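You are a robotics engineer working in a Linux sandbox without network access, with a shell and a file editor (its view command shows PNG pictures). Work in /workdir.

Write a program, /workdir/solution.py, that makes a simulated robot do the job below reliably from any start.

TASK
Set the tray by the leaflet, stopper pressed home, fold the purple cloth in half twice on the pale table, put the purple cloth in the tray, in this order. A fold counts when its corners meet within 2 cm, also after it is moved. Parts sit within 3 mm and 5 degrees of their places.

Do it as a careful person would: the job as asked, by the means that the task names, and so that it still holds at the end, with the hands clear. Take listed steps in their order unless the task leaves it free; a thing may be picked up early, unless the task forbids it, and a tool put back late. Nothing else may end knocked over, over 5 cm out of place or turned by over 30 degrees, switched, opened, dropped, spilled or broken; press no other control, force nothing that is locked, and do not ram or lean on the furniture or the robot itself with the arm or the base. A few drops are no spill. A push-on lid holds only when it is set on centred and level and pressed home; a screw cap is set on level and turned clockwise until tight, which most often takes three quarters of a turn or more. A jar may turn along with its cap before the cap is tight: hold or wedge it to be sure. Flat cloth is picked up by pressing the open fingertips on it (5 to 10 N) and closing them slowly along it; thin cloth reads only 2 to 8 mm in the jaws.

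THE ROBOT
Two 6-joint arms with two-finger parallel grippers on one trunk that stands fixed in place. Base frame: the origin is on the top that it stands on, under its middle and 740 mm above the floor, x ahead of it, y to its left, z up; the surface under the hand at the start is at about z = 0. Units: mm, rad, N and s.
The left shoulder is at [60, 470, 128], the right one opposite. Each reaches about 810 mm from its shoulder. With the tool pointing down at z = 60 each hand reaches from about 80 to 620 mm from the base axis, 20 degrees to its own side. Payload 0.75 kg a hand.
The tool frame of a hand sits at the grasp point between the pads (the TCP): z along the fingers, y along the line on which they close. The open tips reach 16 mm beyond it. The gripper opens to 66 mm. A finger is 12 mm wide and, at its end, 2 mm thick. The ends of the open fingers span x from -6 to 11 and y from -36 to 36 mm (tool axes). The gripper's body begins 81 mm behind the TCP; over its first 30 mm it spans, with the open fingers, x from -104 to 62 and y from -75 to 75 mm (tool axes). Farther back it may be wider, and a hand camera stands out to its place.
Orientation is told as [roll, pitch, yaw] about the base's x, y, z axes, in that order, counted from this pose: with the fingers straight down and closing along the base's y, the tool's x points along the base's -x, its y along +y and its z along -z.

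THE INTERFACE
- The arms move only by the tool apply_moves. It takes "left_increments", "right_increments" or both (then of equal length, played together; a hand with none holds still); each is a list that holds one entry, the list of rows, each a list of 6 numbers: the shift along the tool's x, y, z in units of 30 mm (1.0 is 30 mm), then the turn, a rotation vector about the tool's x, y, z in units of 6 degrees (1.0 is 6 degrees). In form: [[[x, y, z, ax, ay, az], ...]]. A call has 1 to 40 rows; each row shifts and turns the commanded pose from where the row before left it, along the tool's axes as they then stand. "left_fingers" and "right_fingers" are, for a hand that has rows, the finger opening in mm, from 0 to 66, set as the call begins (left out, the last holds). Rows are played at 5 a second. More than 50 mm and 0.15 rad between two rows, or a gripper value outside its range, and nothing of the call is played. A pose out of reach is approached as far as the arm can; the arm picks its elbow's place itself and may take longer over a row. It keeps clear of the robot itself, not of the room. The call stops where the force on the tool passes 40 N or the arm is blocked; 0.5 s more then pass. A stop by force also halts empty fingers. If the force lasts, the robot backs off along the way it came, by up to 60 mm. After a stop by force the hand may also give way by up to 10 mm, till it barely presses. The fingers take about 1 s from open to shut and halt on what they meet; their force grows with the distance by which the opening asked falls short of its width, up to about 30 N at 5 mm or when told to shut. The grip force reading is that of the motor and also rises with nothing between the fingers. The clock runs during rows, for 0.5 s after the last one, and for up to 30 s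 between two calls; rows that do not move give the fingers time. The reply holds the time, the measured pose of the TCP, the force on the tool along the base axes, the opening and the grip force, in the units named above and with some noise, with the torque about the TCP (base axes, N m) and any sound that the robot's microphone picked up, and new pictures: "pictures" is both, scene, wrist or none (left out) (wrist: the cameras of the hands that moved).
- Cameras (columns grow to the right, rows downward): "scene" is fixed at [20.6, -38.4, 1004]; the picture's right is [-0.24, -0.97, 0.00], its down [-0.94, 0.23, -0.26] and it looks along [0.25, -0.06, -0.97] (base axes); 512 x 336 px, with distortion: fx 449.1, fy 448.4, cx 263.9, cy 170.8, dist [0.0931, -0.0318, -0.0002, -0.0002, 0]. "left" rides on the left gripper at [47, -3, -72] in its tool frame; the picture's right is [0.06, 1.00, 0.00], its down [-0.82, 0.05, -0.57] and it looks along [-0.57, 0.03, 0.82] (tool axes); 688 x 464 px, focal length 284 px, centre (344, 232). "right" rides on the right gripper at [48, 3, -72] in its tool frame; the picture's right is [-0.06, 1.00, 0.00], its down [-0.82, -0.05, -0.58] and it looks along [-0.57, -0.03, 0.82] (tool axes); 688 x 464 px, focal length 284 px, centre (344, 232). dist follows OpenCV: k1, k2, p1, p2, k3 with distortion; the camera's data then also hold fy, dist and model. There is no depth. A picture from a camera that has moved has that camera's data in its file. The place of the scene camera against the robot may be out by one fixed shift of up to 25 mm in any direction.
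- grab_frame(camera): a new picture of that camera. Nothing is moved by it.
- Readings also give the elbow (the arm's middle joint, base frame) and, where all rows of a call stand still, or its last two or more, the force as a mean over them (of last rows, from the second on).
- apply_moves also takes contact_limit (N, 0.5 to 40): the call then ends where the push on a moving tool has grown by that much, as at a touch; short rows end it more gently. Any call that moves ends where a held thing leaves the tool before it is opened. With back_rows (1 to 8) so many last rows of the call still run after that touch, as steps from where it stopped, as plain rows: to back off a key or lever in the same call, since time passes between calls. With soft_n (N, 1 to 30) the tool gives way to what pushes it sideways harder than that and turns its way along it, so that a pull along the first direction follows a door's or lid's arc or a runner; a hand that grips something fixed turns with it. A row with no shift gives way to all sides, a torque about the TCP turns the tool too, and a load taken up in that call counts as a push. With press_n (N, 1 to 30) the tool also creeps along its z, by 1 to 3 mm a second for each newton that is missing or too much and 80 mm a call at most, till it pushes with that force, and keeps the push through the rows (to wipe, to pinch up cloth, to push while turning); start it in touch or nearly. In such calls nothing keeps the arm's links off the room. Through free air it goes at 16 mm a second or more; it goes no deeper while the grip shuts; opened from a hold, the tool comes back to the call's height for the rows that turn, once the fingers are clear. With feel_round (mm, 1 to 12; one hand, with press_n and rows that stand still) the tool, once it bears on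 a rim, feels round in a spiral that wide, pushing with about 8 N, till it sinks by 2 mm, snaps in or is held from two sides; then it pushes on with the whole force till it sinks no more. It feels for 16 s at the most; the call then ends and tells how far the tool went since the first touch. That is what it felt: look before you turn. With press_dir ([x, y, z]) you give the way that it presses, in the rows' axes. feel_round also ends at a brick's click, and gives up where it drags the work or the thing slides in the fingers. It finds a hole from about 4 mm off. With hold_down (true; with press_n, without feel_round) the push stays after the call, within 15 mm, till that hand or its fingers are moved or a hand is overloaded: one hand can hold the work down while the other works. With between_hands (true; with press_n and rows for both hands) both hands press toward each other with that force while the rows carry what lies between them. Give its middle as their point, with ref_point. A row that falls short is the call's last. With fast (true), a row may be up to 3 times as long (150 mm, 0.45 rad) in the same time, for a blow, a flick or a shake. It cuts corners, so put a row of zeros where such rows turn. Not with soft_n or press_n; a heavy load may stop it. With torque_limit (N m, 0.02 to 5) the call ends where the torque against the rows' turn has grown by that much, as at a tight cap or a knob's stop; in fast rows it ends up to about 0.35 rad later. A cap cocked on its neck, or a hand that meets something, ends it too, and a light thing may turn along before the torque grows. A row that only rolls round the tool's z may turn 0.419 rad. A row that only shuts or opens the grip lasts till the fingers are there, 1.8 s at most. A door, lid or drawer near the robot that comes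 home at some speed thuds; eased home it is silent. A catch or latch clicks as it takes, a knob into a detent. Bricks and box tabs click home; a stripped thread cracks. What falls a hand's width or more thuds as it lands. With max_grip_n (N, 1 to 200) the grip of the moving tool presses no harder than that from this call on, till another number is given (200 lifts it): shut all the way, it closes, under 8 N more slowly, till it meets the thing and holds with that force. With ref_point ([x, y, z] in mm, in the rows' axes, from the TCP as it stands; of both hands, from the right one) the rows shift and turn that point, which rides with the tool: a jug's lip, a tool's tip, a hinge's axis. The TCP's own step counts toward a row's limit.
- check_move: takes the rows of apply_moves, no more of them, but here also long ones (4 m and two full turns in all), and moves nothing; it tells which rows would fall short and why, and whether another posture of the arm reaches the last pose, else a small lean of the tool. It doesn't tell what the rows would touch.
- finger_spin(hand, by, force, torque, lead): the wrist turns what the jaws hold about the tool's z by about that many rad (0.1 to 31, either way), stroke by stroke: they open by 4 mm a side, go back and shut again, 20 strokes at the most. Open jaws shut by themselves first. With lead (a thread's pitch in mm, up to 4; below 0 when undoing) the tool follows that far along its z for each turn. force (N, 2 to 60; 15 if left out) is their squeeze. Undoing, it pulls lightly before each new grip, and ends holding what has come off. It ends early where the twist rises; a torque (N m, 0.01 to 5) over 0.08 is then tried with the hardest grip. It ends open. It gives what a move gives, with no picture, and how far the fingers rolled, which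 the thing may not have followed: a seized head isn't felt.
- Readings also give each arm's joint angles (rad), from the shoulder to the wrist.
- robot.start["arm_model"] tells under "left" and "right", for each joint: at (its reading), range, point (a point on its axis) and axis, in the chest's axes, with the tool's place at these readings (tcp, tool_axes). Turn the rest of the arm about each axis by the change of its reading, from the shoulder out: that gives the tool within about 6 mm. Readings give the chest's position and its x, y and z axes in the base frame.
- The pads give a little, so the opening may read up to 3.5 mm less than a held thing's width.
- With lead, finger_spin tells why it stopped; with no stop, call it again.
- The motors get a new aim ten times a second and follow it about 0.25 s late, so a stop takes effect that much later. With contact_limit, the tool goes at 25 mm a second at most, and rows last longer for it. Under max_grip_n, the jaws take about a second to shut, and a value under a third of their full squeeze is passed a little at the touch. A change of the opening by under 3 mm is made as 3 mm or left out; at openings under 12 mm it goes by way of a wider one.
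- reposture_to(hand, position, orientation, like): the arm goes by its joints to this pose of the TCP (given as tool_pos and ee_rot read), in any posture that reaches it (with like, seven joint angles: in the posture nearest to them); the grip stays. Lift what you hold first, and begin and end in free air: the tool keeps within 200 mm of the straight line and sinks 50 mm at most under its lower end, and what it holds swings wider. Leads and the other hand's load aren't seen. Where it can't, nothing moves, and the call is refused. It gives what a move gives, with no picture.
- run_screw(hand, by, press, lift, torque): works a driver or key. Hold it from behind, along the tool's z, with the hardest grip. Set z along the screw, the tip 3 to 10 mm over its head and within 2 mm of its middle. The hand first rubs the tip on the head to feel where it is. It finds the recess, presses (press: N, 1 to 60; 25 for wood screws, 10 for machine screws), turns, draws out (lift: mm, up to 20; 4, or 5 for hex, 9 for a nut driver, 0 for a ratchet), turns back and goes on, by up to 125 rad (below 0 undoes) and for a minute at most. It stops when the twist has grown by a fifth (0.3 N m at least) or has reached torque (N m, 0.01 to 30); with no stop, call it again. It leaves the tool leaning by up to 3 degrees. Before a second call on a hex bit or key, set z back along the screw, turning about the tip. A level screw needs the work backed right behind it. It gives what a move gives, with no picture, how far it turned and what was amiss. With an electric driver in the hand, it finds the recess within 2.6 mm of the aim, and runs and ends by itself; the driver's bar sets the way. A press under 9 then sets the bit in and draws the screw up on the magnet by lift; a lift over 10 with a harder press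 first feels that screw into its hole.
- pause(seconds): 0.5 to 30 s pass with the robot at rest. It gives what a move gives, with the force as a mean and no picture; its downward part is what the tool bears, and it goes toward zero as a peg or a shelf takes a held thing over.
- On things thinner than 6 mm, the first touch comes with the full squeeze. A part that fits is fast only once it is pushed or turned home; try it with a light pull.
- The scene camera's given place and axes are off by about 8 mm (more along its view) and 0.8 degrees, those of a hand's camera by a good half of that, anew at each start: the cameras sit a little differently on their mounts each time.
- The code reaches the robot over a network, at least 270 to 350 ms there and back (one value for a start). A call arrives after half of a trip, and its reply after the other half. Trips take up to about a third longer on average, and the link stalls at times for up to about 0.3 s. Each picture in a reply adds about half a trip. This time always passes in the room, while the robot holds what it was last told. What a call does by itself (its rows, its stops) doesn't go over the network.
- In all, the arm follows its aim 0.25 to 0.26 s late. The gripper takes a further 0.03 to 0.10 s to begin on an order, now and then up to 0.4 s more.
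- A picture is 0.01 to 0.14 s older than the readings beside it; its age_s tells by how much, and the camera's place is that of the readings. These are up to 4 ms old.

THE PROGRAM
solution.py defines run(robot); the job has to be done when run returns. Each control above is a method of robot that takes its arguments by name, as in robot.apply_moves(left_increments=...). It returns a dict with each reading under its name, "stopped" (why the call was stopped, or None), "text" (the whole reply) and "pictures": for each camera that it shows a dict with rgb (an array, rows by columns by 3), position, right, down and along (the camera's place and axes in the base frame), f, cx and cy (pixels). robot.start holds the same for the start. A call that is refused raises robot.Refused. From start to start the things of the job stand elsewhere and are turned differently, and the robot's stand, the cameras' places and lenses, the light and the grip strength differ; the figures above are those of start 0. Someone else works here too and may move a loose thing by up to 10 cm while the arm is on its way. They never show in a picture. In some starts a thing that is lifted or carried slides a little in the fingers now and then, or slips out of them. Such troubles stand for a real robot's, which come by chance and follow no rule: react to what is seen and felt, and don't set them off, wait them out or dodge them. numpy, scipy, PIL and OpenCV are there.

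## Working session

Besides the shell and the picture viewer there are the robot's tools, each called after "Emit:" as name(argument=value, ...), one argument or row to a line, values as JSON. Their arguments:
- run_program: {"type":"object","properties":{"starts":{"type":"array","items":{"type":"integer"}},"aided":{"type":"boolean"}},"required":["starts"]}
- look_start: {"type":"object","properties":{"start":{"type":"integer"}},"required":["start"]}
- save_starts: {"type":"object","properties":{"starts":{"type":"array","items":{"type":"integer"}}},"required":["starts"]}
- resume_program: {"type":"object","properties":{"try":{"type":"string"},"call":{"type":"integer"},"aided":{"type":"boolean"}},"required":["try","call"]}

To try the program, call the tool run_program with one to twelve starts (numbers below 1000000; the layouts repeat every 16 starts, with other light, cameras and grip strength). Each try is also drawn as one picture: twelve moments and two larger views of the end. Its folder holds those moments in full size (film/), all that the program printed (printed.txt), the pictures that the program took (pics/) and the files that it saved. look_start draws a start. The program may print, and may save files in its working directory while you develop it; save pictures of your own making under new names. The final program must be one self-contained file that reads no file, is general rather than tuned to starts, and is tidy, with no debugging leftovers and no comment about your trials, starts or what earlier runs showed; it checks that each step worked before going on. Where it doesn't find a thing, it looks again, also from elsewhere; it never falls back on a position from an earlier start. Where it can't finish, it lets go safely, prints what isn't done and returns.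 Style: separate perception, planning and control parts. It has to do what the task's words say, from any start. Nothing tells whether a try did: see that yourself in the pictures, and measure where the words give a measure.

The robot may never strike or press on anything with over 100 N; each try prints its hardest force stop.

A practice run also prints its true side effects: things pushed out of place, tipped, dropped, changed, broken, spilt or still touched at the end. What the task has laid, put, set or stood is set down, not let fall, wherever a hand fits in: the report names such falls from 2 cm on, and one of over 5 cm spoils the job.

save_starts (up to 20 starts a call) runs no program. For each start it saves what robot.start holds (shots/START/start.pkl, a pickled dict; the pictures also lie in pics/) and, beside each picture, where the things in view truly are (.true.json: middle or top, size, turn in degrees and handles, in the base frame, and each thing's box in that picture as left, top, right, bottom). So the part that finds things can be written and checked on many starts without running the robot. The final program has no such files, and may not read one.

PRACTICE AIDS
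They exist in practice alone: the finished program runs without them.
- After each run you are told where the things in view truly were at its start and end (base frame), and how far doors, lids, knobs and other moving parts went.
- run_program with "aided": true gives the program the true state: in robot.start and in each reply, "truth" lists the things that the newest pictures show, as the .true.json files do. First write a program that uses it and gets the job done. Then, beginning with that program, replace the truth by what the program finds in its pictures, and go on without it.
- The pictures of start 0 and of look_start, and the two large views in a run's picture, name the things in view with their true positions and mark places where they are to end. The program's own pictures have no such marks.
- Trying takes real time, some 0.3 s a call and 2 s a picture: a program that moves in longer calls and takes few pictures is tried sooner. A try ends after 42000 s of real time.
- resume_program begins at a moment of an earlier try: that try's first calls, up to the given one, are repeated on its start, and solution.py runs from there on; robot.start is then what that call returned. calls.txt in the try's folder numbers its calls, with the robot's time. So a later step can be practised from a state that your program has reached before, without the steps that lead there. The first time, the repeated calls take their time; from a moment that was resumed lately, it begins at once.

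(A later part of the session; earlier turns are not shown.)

```bash
cd /workdir && sed -n 283,332p src/75_cloth_work.py; cat src/45_cloth_planning.py
```

```text
        lanes = {hand: y + side * width / 2, other: y - side * width / 2}
        bodies = {hand: -side * (np.pi / 2 + 0.33 * ahead), other: side * (np.pi / 2 + 0.83 * ahead)}
        start, end = (115, x + 130) if ahead > 0 else (x + 150, x - 130)
        self.carry({name: [at((x, lane), 260)] for name, lane in lanes.items()}, bodies, 25, 4,
                   lean=crowding(width))
        self.carry({name: laying_path(np.array([start, lanes[name]]), np.array([end, lanes[name]]), 210, height)
                    for name, height in ((hand, 20), (other, 42))}, bodies, lean=crowding(width))
        self.release([hand], False)
        stand = np.array([x - 70 * ahead, y + side * max(15, 170 - width / 2)])
        top = self.close_view(hand, stand, -side * (np.pi / 2 - 0.97 * ahead), 200)
        return top, top.tip((-ahead, 0))

    def open_out(self, hand, top, tip):
        """From a line, takes the two ends of a crease along the stripes and lays the cloth open by it.

        If the second end does not show, the cloth is taken by a new tip; the hand on it is returned.
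        """
        other, corner = OTHER[hand], top.corner(tip)
        way = 0.0 if top.is_striped_along(corner.hem(0.0)[1], tip, 80) else np.pi
        first = corner_grip(top, tip, way)
        self.take(other, first)
        self.holds[other].body = corner.hem(way)[1]
        top, tip = self.lay_diagonal(hand, np.cos(way))
        second = corner_grip(top, tip, SIDE[hand] * np.pi / 2)
        reach = dist(top.corner(tip).point, self.arms[other].tips[:2])
        show_top(top, "Tpair", [second.xy]); say("pair", reach, "sm"[int(way > 1)] + "ht"[first.at_tip] + "ht"[second.at_tip] + "x="[int(top.is_striped_along(second.body, tip, 80))] * (not second.at_tip), cl())  #D
        if second.at_tip or not (215 < reach < 315 and top.is_striped_along(second.body, tip, 80)):
            return self.change_over(other, Grip(tip, top.inward(tip, 60)))
        self.take(hand, second)
        sure = reach > 245 and not first.at_tip
        self.drape(0, min(CLOTH - 26, np.inf if sure else dist(self.arms[hand].tips, self.arms[other].tips)))
        return None

    def spread(self, top):
        """Goes hand over hand until the cloth lies in a long line, and opens it out from there."""
        grips = first_grips(self.room, self.arms, top)
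        if not grips:
            raise Setback("the cloth lies where the fingers cannot take it")
        hand, grip = grips[self.misses % len(grips)]
        self.misses += 1
        show_top(top, "Tfirst", [grip.xy]); say("SPREAD", self.misses, hand, grip.xy, grip.at_tip, len(grips), cl())  #D
        self.crew.park(OTHER[hand])
        self.take(hand, grip)
        enough = 305
        for _ in range(10):
            top, tip, length = self.stretch_out(hand)
            self.misses = 0
            if length < enough:
                hand, enough = self.change_over(hand, Grip(tip, top.inward(tip, 60))), max(enough - 35, 235)
            else:
# =============================================================================
# Planning: the cloth
# =============================================================================

TILT = 0.7          # how far the hands lean when they lay four layers, which a sharp bend would shift
TIP_INSET = 34.0    # of a pinch from the tip that it is to lift
SLOPE = 0.35        # of the ridge that rises behind a lifted pinch
NEAREST = 80.0      # how close the tips of two hands that lean apart can come
SCOOPS = [(19, 0.25), (21, 0.35), (18, 0.15), (22, 0.3)]    # depth and roll of the tries to take the packet


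def work_centre(room):
    """The middle of the free stretch of table on which the cloth is spread."""
    centres = lattice([min(275.0, room.leaflet.foot - 195)], np.arange(-140.0, 80.0, 5.0))
    points = at_level(centres[:, None] + lattice(*[np.linspace(-0.5, 0.5, 7) * CLOTH] * 2), 5)
    gaps = np.minimum(room.tray.distance(points), room.board.distance(points) + 10).min(1)
    return centres[np.argmax(np.minimum(gaps, 45) - 0.1 * np.abs(centres[:, 1]))]


def leaning(room, arm, point, axes):
    """The tool pose with the tips at a point, swung from `axes` no more than reach and room ask."""
    best, best_gap, bearing = None, -np.inf, arm.bearing(point)
    for lean in np.arange(0.0, 1.5, 0.05):
        for toward in (bearing, bearing + np.pi, heading(-point), 0.0)[:4 if 0 < lean < 0.7 else 1]:
            pose = tips_at(point, turn(lean * at(along(toward - np.pi / 2), 0)) @ axes)
            if arm.margin(pose) > 0.11:
                gap = room.clearance(pose.apply(HAND_BODY)).min()
                if gap > 20:
                    return pose
                if gap > best_gap + 2:
                    best, best_gap = pose, gap
    if best_gap < 3:
        raise Setback(f"the {arm.name} hand cannot reach {np.round(point)}")
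    return best


def pinch_pose(room, arm, xy, line, prefer=None, roll=0.0):
    """The pose for a pinch at xy with the tool's x along a line, of the two ways round the better.

    Returns it with its yaw.
    """
    prefer = arm.bearing(xy) if prefer is None else prefer
    nearest = prefer + wrap(line - prefer, np.pi)
    level = max(room.level(xy + aside * along(line + np.pi / 2)) for aside in (-22, 0, 22))
    for yaw in (nearest, nearest - np.pi * np.sign(nearest - arm.bearing(xy))):
        for lean in np.arange(0.0, 0.9, 0.05):
            toward = yaw + np.pi * (np.cos(yaw - arm.bearing(xy)) < 0)
            pose = tips_at(at(xy, level), turn(roll * at(along(line), 0)) @ hand_axes(yaw, lean, toward))
            if (min(arm.margin(pose), arm.margin(pose.shifted(70 * UP))) > 0.1
                    and room.clearance(pose.apply(HAND_BODY)).min() > 10):
                return pose, yaw
    raise Setback(f"the {arm.name} hand cannot pinch at {np.round(xy)}")


def finger_room(room, xy, line, span):
    """The room round both open tips of a pinch: on the table, on the board or in the compartment."""
    feet = xy + np.outer((-0.5, 0, 0.5), span * along(line + np.pi / 2))
    return np.maximum(room.clearance(at_level(feet, 18), board=False), -room.compartment.aside(feet)).min()


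@dataclass
class Grip:
    """A place at which the cloth is to be pinched, and the heading from there into it."""
    xy: np.ndarray
    body: float
    at_tip: bool = True

    @property
    def spot(self):
        return self.xy + TIP_INSET * self.at_tip * along(self.body)


def grip_merit(room, arm, grip):
    """Rates how well a hand gets at a grip: 0 is ideal, None is not possible."""
    gap = finger_room(room, grip.spot, grip.body, 44)
    if gap < 12 + 8 * grip.at_tip:
        return None
    try:
        pose = pinch_pose(room, arm, grip.spot, grip.body)[0]
    except Setback:
        return None
    return min(gap - 30, 0) / 20 - angle_between(pose.R[:, 2], -UP)


def first_grips(room, arms, top):
    """Hands and grips by which cloth in any state can be lifted, the tip that sticks out most first."""
    middle, depths = work_centre(room), top.sample(top.depth, top.spots)
    tips = [top.tip(along(angle)) for angle in np.radians(np.arange(0, 360, 15))]
    tips = [tip for k, tip in enumerate(tips) if k == 0 or dist(tip, tips[k - 1]) > 12]
    heart, inner = top.spots[np.argmax(depths)], top.spots[depths > min(22, 0.8 * depths.max())]
    grips = [(np.linalg.norm((tip - heart) / (28, 20)), Grip(tip, top.inward(tip, 60))) for tip in tips]
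    grips += [(-dist(spot, middle) / 300, Grip(spot, room.tray.yaw + quarter * np.pi / 2, False))
              for spot in inner[::len(inner) // 40 + 1] for quarter in (0, 1)]
    choices = [(worth, "left" if grip.xy[1] > middle[1] else "right", grip) for worth, grip in grips]
    merits = [grip_merit(room, arms[hand], grip) for _, hand, grip in choices]
    order = sorted((-choices[k][0] - merit, k) for k, merit in enumerate(merits) if merit is not None)
    return [choices[k][1:] for _, k in order]


def corner_grip(top, tip, toward):
    """The grip for a flap's crease on one hem of a corner; the tip itself if that hem is not straight."""
    corner = top.corner(tip)
    way, inward = corner.hem(toward)
    line = corner.point + (FLAP + np.arange(-20, 21, 4))[:, None] * along(way)
    say("hem", top.sample(top.depth, line), top.sample(top.depth, [corner.point]))  #D
    if np.abs(top.sample(top.depth, line)).max() > 8:
        return Grip(tip, top.inward(tip, 60))
    return Grip(corner.point + FLAP * along(way), inward, False)


def crowding(width):
    """How far two hands that face each other have to lean back, to work so close together."""
    return 0.4 * (width < 240)


def laying_path(start, end, length, height, brush=45):
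    """Points for laying down what hangs `length` below the tips, from `start` to `end`.

    The hem is brushed along the table first, so that it trails and does not curl under.
    """
    way = end - start
    first = min(1 - (length - brush - height + 12) / np.linalg.norm(way), 0.5)
    shares = [0, *np.linspace(first, 1, 6)]
    heights = [length + 8, *np.linspace(length - brush, height, 6)]
    return [at(start, length + 30)] + [at(start + share * way, z) for share, z in zip(shares, heights)]


def sweeping_path(start, end, length, height):
    """Like a laying path, but arched, so that a curled hem is dragged open from its first touch on."""
    drops = np.array([0, 0.06, 0.14, 0.24, 0.4, 0.6, 0.8, 1])
    return [at(start, length + 30)] + [at(end + (1 - drop) ** 2.6 * (start - end), length + drop * (height - length))
                                       for drop in drops]


def tilting(way, angle):
    """The turn that leans a hand toward the way in which it lays, so that its fingers trail."""
    return turn(angle * at(along(way + np.pi / 2), 0))


@dataclass
class Station:
    """A place on the way of a crease that both hands hold."""
    middle: np.ndarray
    across: float       # heading from the right hand to the left
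    tilt: np.ndarray

    def tips(self, side, width):
        return self.middle + at(side * width / 2 * along(self.across), 0)


@dataclass
class Drape:
    """Both hands lift a crease by its ends, and lay what hangs from it down along a path."""
    path: list
    across: float
    tilt: float = 0.0
    turning: tuple = (6, 12)    # the stations on the way up between which the crease is turned

    @property
    def way(self):
        return heading((self.path[-1] - self.path[0])[:2])

    def stations(self, middle, across):
        """The stations on the way up from where the crease lies, and those on the way down."""
        lays = self.path[1:] + [self.path[-1] + at(18 * along(self.way), -2)]
        summit = at(middle, self.path[0][2] + 15)
        lifts = [*np.linspace(at(middle, 70), summit, 6, endpoint=False), *np.linspace(summit, self.path[0], 7)]
        headings = across + ramp(np.arange(len(lifts)), *self.turning) * wrap(self.across - across)
        return ([Station(point, turned, np.eye(3)) for point, turned in zip(lifts, headings)],
                [Station(point, self.across, tilting(self.way, self.tilt * (k > 0)))
                 for k, point in enumerate(lays)])


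def closed_side(room):
    """The side toward which the first fold is laid."""
    return "left" if work_centre(room)[1] > -25 else "right"


def plan_drape(room, folds, way):
    """How the cloth is laid that is to have so many folds.

    Open, it is laid ahead (way 1) or back (-1); with one fold to one side, and with two ahead.
    """
    centre, side = work_centre(room), SIDE[closed_side(room)]
    if folds == 0:
        start = np.array([85 if way > 0 else min(centre[0] + 190, room.leaflet.foot - 45), centre[1]])
        return Drape(sweeping_path(start, centre + (100 * way, 0), CLOTH - 42, 8), np.pi / 2, turning=(1, 6))
    if folds == 1:
        path = sweeping_path(centre - (0, 80 * side), centre + (0, 90 * side), CLOTH / 2 - 10, 8)
        return Drape(path, np.pi * (side < 0))
    path = laying_path(centre - (150, 0), centre + (20, 0), CLOTH / 2 - 17, 12, 28)
    return Drape(path, np.pi / 2, TILT)


def crease_ends(room, top, sheet, folds, laid):
    """Where the hands pinch the crease that gives so many folds; for none, that of a flap."""
    ahead = laid * ((FLAP, CLOTH / 2, sheet.size[0] / 2)[folds] - sheet.size[0] / 2)
    ends = {}
    for hand, side in SIDE.items():
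        outward = along(sheet.yaw + side * np.pi / 2)
        inset = 10 if folds < 2 else 6 if hand == closed_side(room) else 23
        ends[hand] = top.edge(sheet.point(ahead, 0), outward) - inset * outward
    show_top(top, "Tends", list(ends.values()))  #D
    return ends


def crease_poses(room, arms, ends):
    """Poses for pinching both ends of a crease. Hands that are close together lean apart."""
    poses = {}
    for hand, xy in ends.items():
        inward = heading(ends[OTHER[hand]] - xy)
        if dist(*ends.values()) > 235:
            poses[hand] = pinch_pose(room, arms[hand], xy, inward, inward)[0]
        else:
            twist = wrap(inward + np.pi - arms[hand].bearing(xy - (45, 0)))
            yaw = inward + np.pi - twist + np.clip(twist, -2.85, 2.85)
            poses[hand] = tips_at(at(xy, 0), hand_axes(yaw, 0.35, yaw + np.pi))
    return poses


def sloping(poses, high):
    """The poses at the ends of a crease when one end has been lifted, as though all were one piece."""
    top, foot = (poses[hand].apply(TIPS) for hand in (high, OTHER[high]))
    slope, lifted = tilting(heading(foot - top), SLOPE), top + dist(top, foot) * np.sin(SLOPE) * UP
    return {hand: Pose(lifted + slope @ (pose.p - top), slope @ pose.R) for hand, pose in poses.items()}


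def check_room(room, pose, opening):
    if room.clearance(pose.apply(finger_points(opening))).min() < 1:
        say("NOTE", "no room")  #D
        raise Setback("there is no room for the fingers")


def stroking_poses(room, arm, corner, gap):
    """Poses by opening: one finger tip pins the cloth behind a turned-over corner, the other skims outward."""
    outward, poses = corner.bisector + np.pi, {}
    pin = at(corner.point - max(gap + 40, 2 * gap + 18) * along(outward), 0)
    axes = pinch_pose(room, arm, pin[:2], outward + np.pi / 2)[0].R
    for opening in (16, 30, 42, 54, FULL_OPEN):
        slope = tilting(outward, -3 / opening)
        poses[opening] = tips_at(pin + slope @ at(opening / 2 * along(outward), 0), slope @ axes)
    check_room(room, poses[FULL_OPEN], FULL_OPEN)
    return poses


def bending_poses(room, arm, corner, tip):
    """Poses to take a standing corner by its faces, bend it back over the hanging cloth, and lay it down.

    A sharp bend sets in the cloth. It is undone only by bending well past flat.
    """
    outward = corner.bisector + np.pi
    foot = at(tip[:2] - np.clip(16 - tip[2], 0, 8) * along(outward), max(tip[2] - 11, 3))
    axes = pinch_pose(room, arm, foot[:2], outward + np.pi / 2)[0].R
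    poses = [leaning(room, arm, foot + at(out * along(outward), up), tilting(outward, tilt) @ axes)
             for out, up, tilt in ((0, 0, 0), (-10, 25, 0.4), (-68, 80, 1.2), (-15, 35, 0.7), (2, 2, 0.55))]
    check_room(room, poses[0], 36)
    check_room(room, poses[-1], 12)
    return poses


def open_corners(room, sheet):
    """The far and the near corner at the open side of the cloth that is folded once."""
    side = -SIDE[closed_side(room)]
    return [Corner(sheet.point(end * sheet.size[0] / 2, side * sheet.size[1] / 2),
                   sheet.yaw + np.arctan2(-side, -end)) for end in (1, -1)]


def pressing_pose(room, arm, corner, inset):
    """The pose in which both finger tips bear on the short hem behind such a corner."""
    way, inward = corner.hem(SIDE[closed_side(room)] * np.pi / 2)
    return pinch_pose(room, arm, corner.point + inset * along(way) + 12 * along(inward), inward)[0]


def scoop_poses(axes, edge, outward, depth, roll):
    """Poses by opening: one finger tip stays `depth` within an edge, the other sweeps in along the table."""
    pin, way = at(edge - depth * along(outward), -0.5), at(np.cos(roll) * along(outward), np.sin(roll))
    return {opening: tips_at(pin + opening / 2 * way, axes)
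            for opening in (depth + 9, depth + 3, depth - 3, 6)}


def stowing_path(room, start, way):
    """Points for drawing the packet by its last fold over the rim, and the headings that it takes on."""
    box = room.compartment
    ends = [start, start + 70 * along(way), box.point(-220, 0), box.point(-24, 0)]
    shares = np.linspace(0, 1, 14)[1:, None]
    curve = sum(weight * shares ** k * (1 - shares) ** (3 - k) * end
                for k, (weight, end) in enumerate(zip((1, 3, 3, 1), ends)))
    path = [at(xy, min(25 + 15 * k, 65)) for k, xy in enumerate(curve)]
    path += [at(box.point(26, 0), 30), at(box.point(52, 0), TRAY_FLOOR + 7)]
    tail, ways = start - 75 * along(way), []
    for point in path:
        ways.append(heading(point[:2] - tail))
        tail = point[:2] - 75 * along(ways[-1])
    return path, np.array(ways)
```

```bash
cd /workdir && cat src/30_cloth_seeing.py; cat dev/ed.py; cat dev/x1.py
```

```text
# =============================================================================
# Perception: the cloth
# =============================================================================

CLOTH = 290.0       # the cloth's side
FLAP = 48.0         # the strip that is doubled over while the cloth hangs open between the hands
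EAR = 9.0           # a corner that falls short by more than this is curled
QUADRANTS = np.array([(1, 1), (-1, 1), (-1, -1), (1, -1)])


def grown(mask, radius):
    return ndimage.distance_transform_edt(~mask) <= radius if mask.any() else mask


def largest_patch(mask):
    labels, count = ndimage.label(mask)
    if not count:
        return mask
    return ndimage.binary_fill_holes(labels == np.argmax(np.bincount(labels.ravel())[1:]) + 1)


def cloth_pixels(view, dark_ground=False):
    """Masks of the purple cloth with its white stripes, and of bare wood."""
    red, blue, light = view.tints
    glare = grown(~grown(view.rgb[..., 1] < 250, 6), 6)
    sunlit = (view.rgb[..., 2] > 248) & (blue + view.cast[1] > 0.08) & (red > 0.04)
    clear = view.clear & ~glare
    purple = ndimage.binary_opening(((blue > 0.24) & (red > -0.12) & (light > 45) | sunlit) & clear,
                                    iterations=2)
    cloth = grown(purple, 12) & (blue > 0.0) & (red > -0.15) & clear
    if dark_ground and purple.any():
        cloth &= light > np.where(purple, 0.4, 0.6) * np.median(light[purple])
    cloth = ndimage.binary_propagation(purple & cloth, mask=ndimage.binary_opening(cloth))
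    wood = (blue < -0.04) & (red > 0.04) & (light > 50)
    return cloth, view.clear & ~cloth & (dark_ground | wood | glare)


def shirt_pixels(view):
    red, blue, light = view.tints
    yellow = ndimage.binary_opening((blue < -0.45) & (red < -0.55 * blue) & (light > 30), iterations=3)
    return grown(yellow, 8)


class Heap:
    """The space that a heap of cloth may take up: a mound over the footprint that the views show."""

    STEP = 8.0

    def __init__(self, views, masks, area, height, smoothing):
        xs, ys = np.arange(*area[:2], self.STEP), np.arange(*area[2:], self.STEP)
        spots = lattice(xs, ys)
        base = (vote(views, masks, at_level(spots, 3.0)) > 0.65).reshape(len(xs), len(ys))
        base = largest_patch(~grown(~grown(largest_patch(base), smoothing), smoothing))
        tops = np.minimum(10 + 1.3 * self.STEP * ndimage.distance_transform_edt(base), height) * base
        self.base = spots[base.ravel()]
        self.tree = cKDTree(np.concatenate([at_level(spots[tops.ravel() > z], z)
                                            for z in np.arange(3.0, height, self.STEP)]))

    def distance(self, points):
        return np.minimum(self.tree.query(points, distance_upper_bound=150)[0], 150) - self.STEP / 2


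@dataclass
class Corner:
    """The place where two hems meet at a right angle, or would if the tip were not curled."""
    point: np.ndarray
    bisector: float

    def hem(self, toward):
        """The headings along the hem that runs more toward a direction, and from it into the cloth."""
        side = np.sign(wrap(toward - self.bisector))
        return self.bisector + side * np.pi / 4, self.bisector - side * np.pi / 4


class TopView:
    """The cloth's outline on the table at one pixel per mm, carved from several views."""

    CORNER, SIZE = np.array([0.0, -520.0]), (600, 940)

    def __init__(self, views, level=1.5, dark_ground=False):
        grid = np.stack([*np.meshgrid(*map(np.arange, self.SIZE), indexing="ij")], -1) + self.CORNER
        grid = np.concatenate([grid, np.full(self.SIZE + (1,), level)], -1)
        cloth, bare = np.zeros(self.SIZE, np.float32), np.zeros(self.SIZE, np.float32)
        self.rgb, sharpest = np.zeros(self.SIZE + (3,), np.uint8), np.zeros(self.SIZE)
        for view in views:
            pixels = view.project(grid).astype(np.float32)
            masks = np.dstack([*cloth_pixels(view, dark_ground), view.clear]).astype(np.float32)
            masks = cv2.remap(masks, pixels, None, cv2.INTER_LINEAR)
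            weight = (view.camera.p[2] / np.sum((grid - view.camera.p) ** 2, -1) * 300) ** 2
            cloth += weight * masks[..., 0]
            bare += weight * masks[..., 1]
            better = weight * (masks[..., 2] > 0.99) > sharpest
            self.rgb[better] = cv2.remap(view.rgb, pixels, None, cv2.INTER_LINEAR)[better]
            sharpest[better] = weight[better]
        self.bare = bare > 0.6 * cloth + 1e-3
        self.cloth = largest_patch(ndimage.binary_opening((cloth > 0.01) & ~self.bare))
        self.depth = (ndimage.distance_transform_edt(self.cloth)
                      - ndimage.distance_transform_edt(~self.cloth))
        contours = cv2.findContours(self.cloth.astype(np.uint8), cv2.RETR_EXTERNAL,
                                    cv2.CHAIN_APPROX_NONE)[0]
        if not contours:
            raise Setback("the cloth cannot be seen")
        self.outline = max(contours, key=len)[:, 0, ::-1] + self.CORNER

    def sample(self, image, points):
        return ndimage.map_coordinates(image, (np.asarray(points, float) - self.CORNER).T, order=1)

    def gap(self, point):
        """How far a point lies outside the cloth."""
        return -self.sample(self.depth, [point])[0]

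    @cached_property
    def spots(self):
        return np.argwhere(self.cloth) + self.CORNER

    def agrees_with(self, earlier):
        """Whether the cloth still lies where an earlier view has shown it."""
        changed = self.bare & (earlier.depth > 7) | self.cloth & (earlier.depth < -25)
        say("changed", changed.sum())  #D
        return changed.sum() < 500

    def tip(self, direction, near=None, radius=45):
        """The outline's farthest point in a direction, if need be of those near a place."""
        points = self.outline
        if near is not None:
            points = points[np.linalg.norm(points - near, axis=1) < radius]
        if not len(points):
            raise Setback("the cloth is not where it should be")
        reach = points @ unit(direction)
        return points[reach > reach.max() - 1.0].mean(0)

    def far_tip(self, origin, toward):
        """The tip that lies farthest from a place toward a heading; a clean corner is preferred."""
        tips = [self.tip(along(toward + swerve)) for swerve in (0.0, -0.5, 0.5)]
        return max(tips, key=lambda tip: dist(tip, origin) + 25 * self.is_corner(tip))

    def inward(self, point, radius=40):
        """The heading from a point of the outline into the cloth."""
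        spots = self.spots - point
        return heading(spots[np.linalg.norm(spots, axis=1) < radius].mean(0))

    def is_corner(self, tip):
        """Whether the cloth fills a right angle at a tip, as a corner that is not curled does."""
        radii = np.linalg.norm(self.spots - tip, axis=1)
        angles = [np.sum((a <= radii) & (radii < b)) * 2 / (b * b - a * a) for a, b in ((12, 25), (25, 45))]
        say("angles", np.degrees(angles))  #D
        return all(80 < angle < 112 for angle in np.degrees(angles))

    def weave(self, point, radius):
        """The heading of the stripes round a point, to which all hems run parallel or square."""
        pale = ndimage.gaussian_filter(self.rgb[..., 1] / (self.rgb[..., 2] + 1.0), 1.5)
        spots = self.spots[np.linalg.norm(self.spots - point, axis=1) < radius]
        spots = spots[self.sample(self.depth, spots) > 7]
        dx, dy = (self.sample(slope, spots) for slope in np.gradient(pale))
        return np.angle(-np.sum((dx + 1j * dy) ** 2)) / 2

    def is_striped_along(self, way, point, radius):
        return abs(wrap(self.weave(point, radius) - way, np.pi)) < np.pi / 4

    def corner(self, tip):
        """The corner at a tip of the outline."""
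        inward = self.inward(tip, 60)
        bisector = inward + wrap(self.weave(tip, 80) + np.pi / 4 - inward, np.pi / 2)
        axes = along(bisector + np.array([np.pi / 4, -np.pi / 4]))
        points = self.outline[np.linalg.norm(self.outline - tip, axis=1) < 60]
        return Corner(np.percentile(points @ axes.T, 10, axis=0) @ axes, bisector)

    def edge(self, start, direction):
        """The last point of the cloth on a line from `start`."""
        line = start + np.arange(0, 260, 0.5)[:, None] * unit(direction)
        inside = np.flatnonzero(self.sample(self.depth, line) > 0.5)
        if not len(inside):
            raise Setback("the cloth is not where it should be")
        return line[inside[-1]]

    def pinch_spot(self, target, yaw, span, margin=5.0):
        """The place nearest to `target` where both open finger tips bear on cloth."""
        offsets = lattice(np.arange(-70, 71), np.arange(-70, 71))
        spots = target + offsets[np.argsort(np.linalg.norm(offsets, axis=1))]
        for aside in (-1, 0, 1):
            foot = aside * (span / 2 + 1) * along(yaw + np.pi / 2)
            spots = spots[self.sample(self.depth, spots + foot) >= margin]
        if not len(spots):
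            raise Setback("there is no place to pinch the cloth")
        return spots[0]

    def rectangle(self, size):
        """The rectangle of about a given size that runs along the most of the outline."""
        points = self.outline[::3]

        def score(rows, width):
            local = np.einsum("nmi,nji->nmj", points - rows[:, None, :2],
                              along(rows[:, 2:3] + np.array([0, np.pi / 2])))
            beyond = (np.abs(local) - rows[:, None, 3:] / 2).max(-1)
            return (np.exp(-(beyond / width) ** 2) - ramp(beyond, width, 4 * width)).mean(1)

        shifts = np.arange(-30, 31, 10)
        rows = lattice(*(c + shifts for c in self.spots.mean(0)), np.radians(np.arange(-45, 45, 5)), size[:1], size[1:])
        best = rows[np.argmax(score(rows, 10))]
        for width in (8, 4):
            best, support = climb(lambda rows: score(rows, width), best, [3, 3, 0.02, 4, 4], 4)
        return Slab((*best[3:], 0), best[:2], best[2], support)

    def flaws(self, sheet):
        """How far the cloth falls short of a rectangle's corners, and misses points along its sides."""
        corners = np.array([sheet.point(*(sign * sheet.size[:2] / 2)) for sign in QUADRANTS])
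        sides = np.linspace(corners, np.roll(corners, -1, 0), 21)[3:-3]
        return -self.sample(self.depth, corners), np.abs(self.sample(self.depth, sides.reshape(-1, 2))).reshape(-1, 4).T

    @cached_property
    def opened(self):
        """The cloth as a rectangle if it lies more or less open, with a flap at one side; else None."""
        sheet = self.rectangle(np.array([len(self.spots) / CLOTH, CLOTH]))
        c, (l, n, r, _) = self.flaws(sheet); say("opened", sheet.centre, np.array(sheet.size[:2]), np.degrees(sheet.yaw), sheet.support, c, l[3:].max(), n.max(), r[:-3].max())  #D
        return sheet if sheet.size[0] > 195 and abs(sheet.size[1] - CLOTH) < 18 and sheet.support > 0.4 else None

    def free_corners(self, laid):
        """By their side, the corners that trail when the open cloth is laid ahead (1) or back (-1)."""
        sheet = self.opened
        return {hand: Corner(sheet.point(-laid * sheet.size[0] / 2, side * sheet.size[1] / 2),
                             sheet.yaw + np.arctan2(-side, laid)) for hand, side in SIDE.items()}

    def bluntness(self, laid):
        return max(self.gap(corner.point) for corner in self.free_corners(laid).values())

    def hems_are_straight(self, laid):
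        """Whether the open cloth's hems are straight everywhere but at its flap."""
        one, free, other, _ = self.flaws(replace(self.opened, yaw=self.opened.yaw + np.pi * (laid < 0)))[1]
        return max(*one[3:], *free, *other[:-3]) < 7.5 and -9 < self.opened.size[1] - CLOTH < 12

    def folded(self, folds, leniency):
        """The cloth as a rectangle, if it has the clean outline that so many folds give; else None.

        Layers that miss each other make a folded side too long, by half of what they miss.
        """
        halved = np.array([folds > 1, True])
        size = CLOTH / (1 + halved)
        sheet = self.rectangle(size)
        (corners, sides), excess = self.flaws(sheet), sheet.size[:2] - size
        say("sheet", folds, sheet.centre, excess, np.degrees(sheet.yaw), sheet.support, corners, sides.max(1), spread())  #D
        clean = (corners.max() < 9 + 5 * leniency and sides.max() < 4.5 + 2.5 * leniency
                 and sheet.support > 0.85 - 0.15 * leniency)
        return sheet if clean and np.all((-9 < excess) & (excess < np.where(halved, 8 + 2 * leniency, 12))) else None


def height_by_shadow(view, top, corner):
    """About how high a corner stands, by how much more of the table it hides from a low camera than from above."""
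    outward = -along(corner.bisector)
    foot, shadow = (seen.tip(outward, corner.point, 80) for seen in (top, TopView([view], 0.0)))
    return (shadow - foot) @ outward * view.camera.p[2] / dist(view.camera.p[:2], shadow)


def standing_tip(views, corner):
    """The tip of a corner that is curled upward, from views across the cloth; None if it is not."""
    outward, cameras = -along(corner.bisector), np.array([view.camera.p for view in views])
    shadows = np.array([at(TopView([view], 0.0).tip(outward, corner.point, 60), 0) for view in views])
    tip = nearest_to_rays(cameras, unit(shadows - cameras), np.zeros(len(views), int), 1)[0]
    beyond, aside = (tip[:2] - corner.point) @ np.array([outward, along(corner.bisector + np.pi / 2)]).T
    say("TIP", np.array([beyond, aside, tip[2]]), true_tip(corner))  #D
    return tip if 10.5 < tip[2] < 35 and beyond + tip[2] > -7 and abs(aside) < 11 else None
def sub(path, a, b):
    s=open(path).read(); assert s.count(a)==1,(path,a,s.count(a)); open(path,'w').write(s.replace(a,b))
def cut(path, a, b, new):
    s=open(path).read(); i=s.index(a); j=s.index(b,i); open(path,'w').write(s[:i]+new+s[j:])
SEE,PLAN,WORK,CTRL,CREW,TRAY=['/workdir/src/'+f+'.py' for f in '30_cloth_seeing 45_cloth_planning 75_cloth_work 60_control 65_crew 70_tray_work'.split()]
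def state(robot, runs):
    c = robot.start["clock"]; key = min(runs, key=lambda k: abs(k - c)); run, job = runs[key]
    robot = Spy(robot); crew = resumed_crew(robot, run); job(crew, ClothWork(crew))
def nextvar(V):
    f = "/workdir/dev/counter"; k = int(open(f).read()); open(f, "w").write(str(k + 1)); say("VARIANT", k, V[k % len(V)]); return V[k % len(V)]
```

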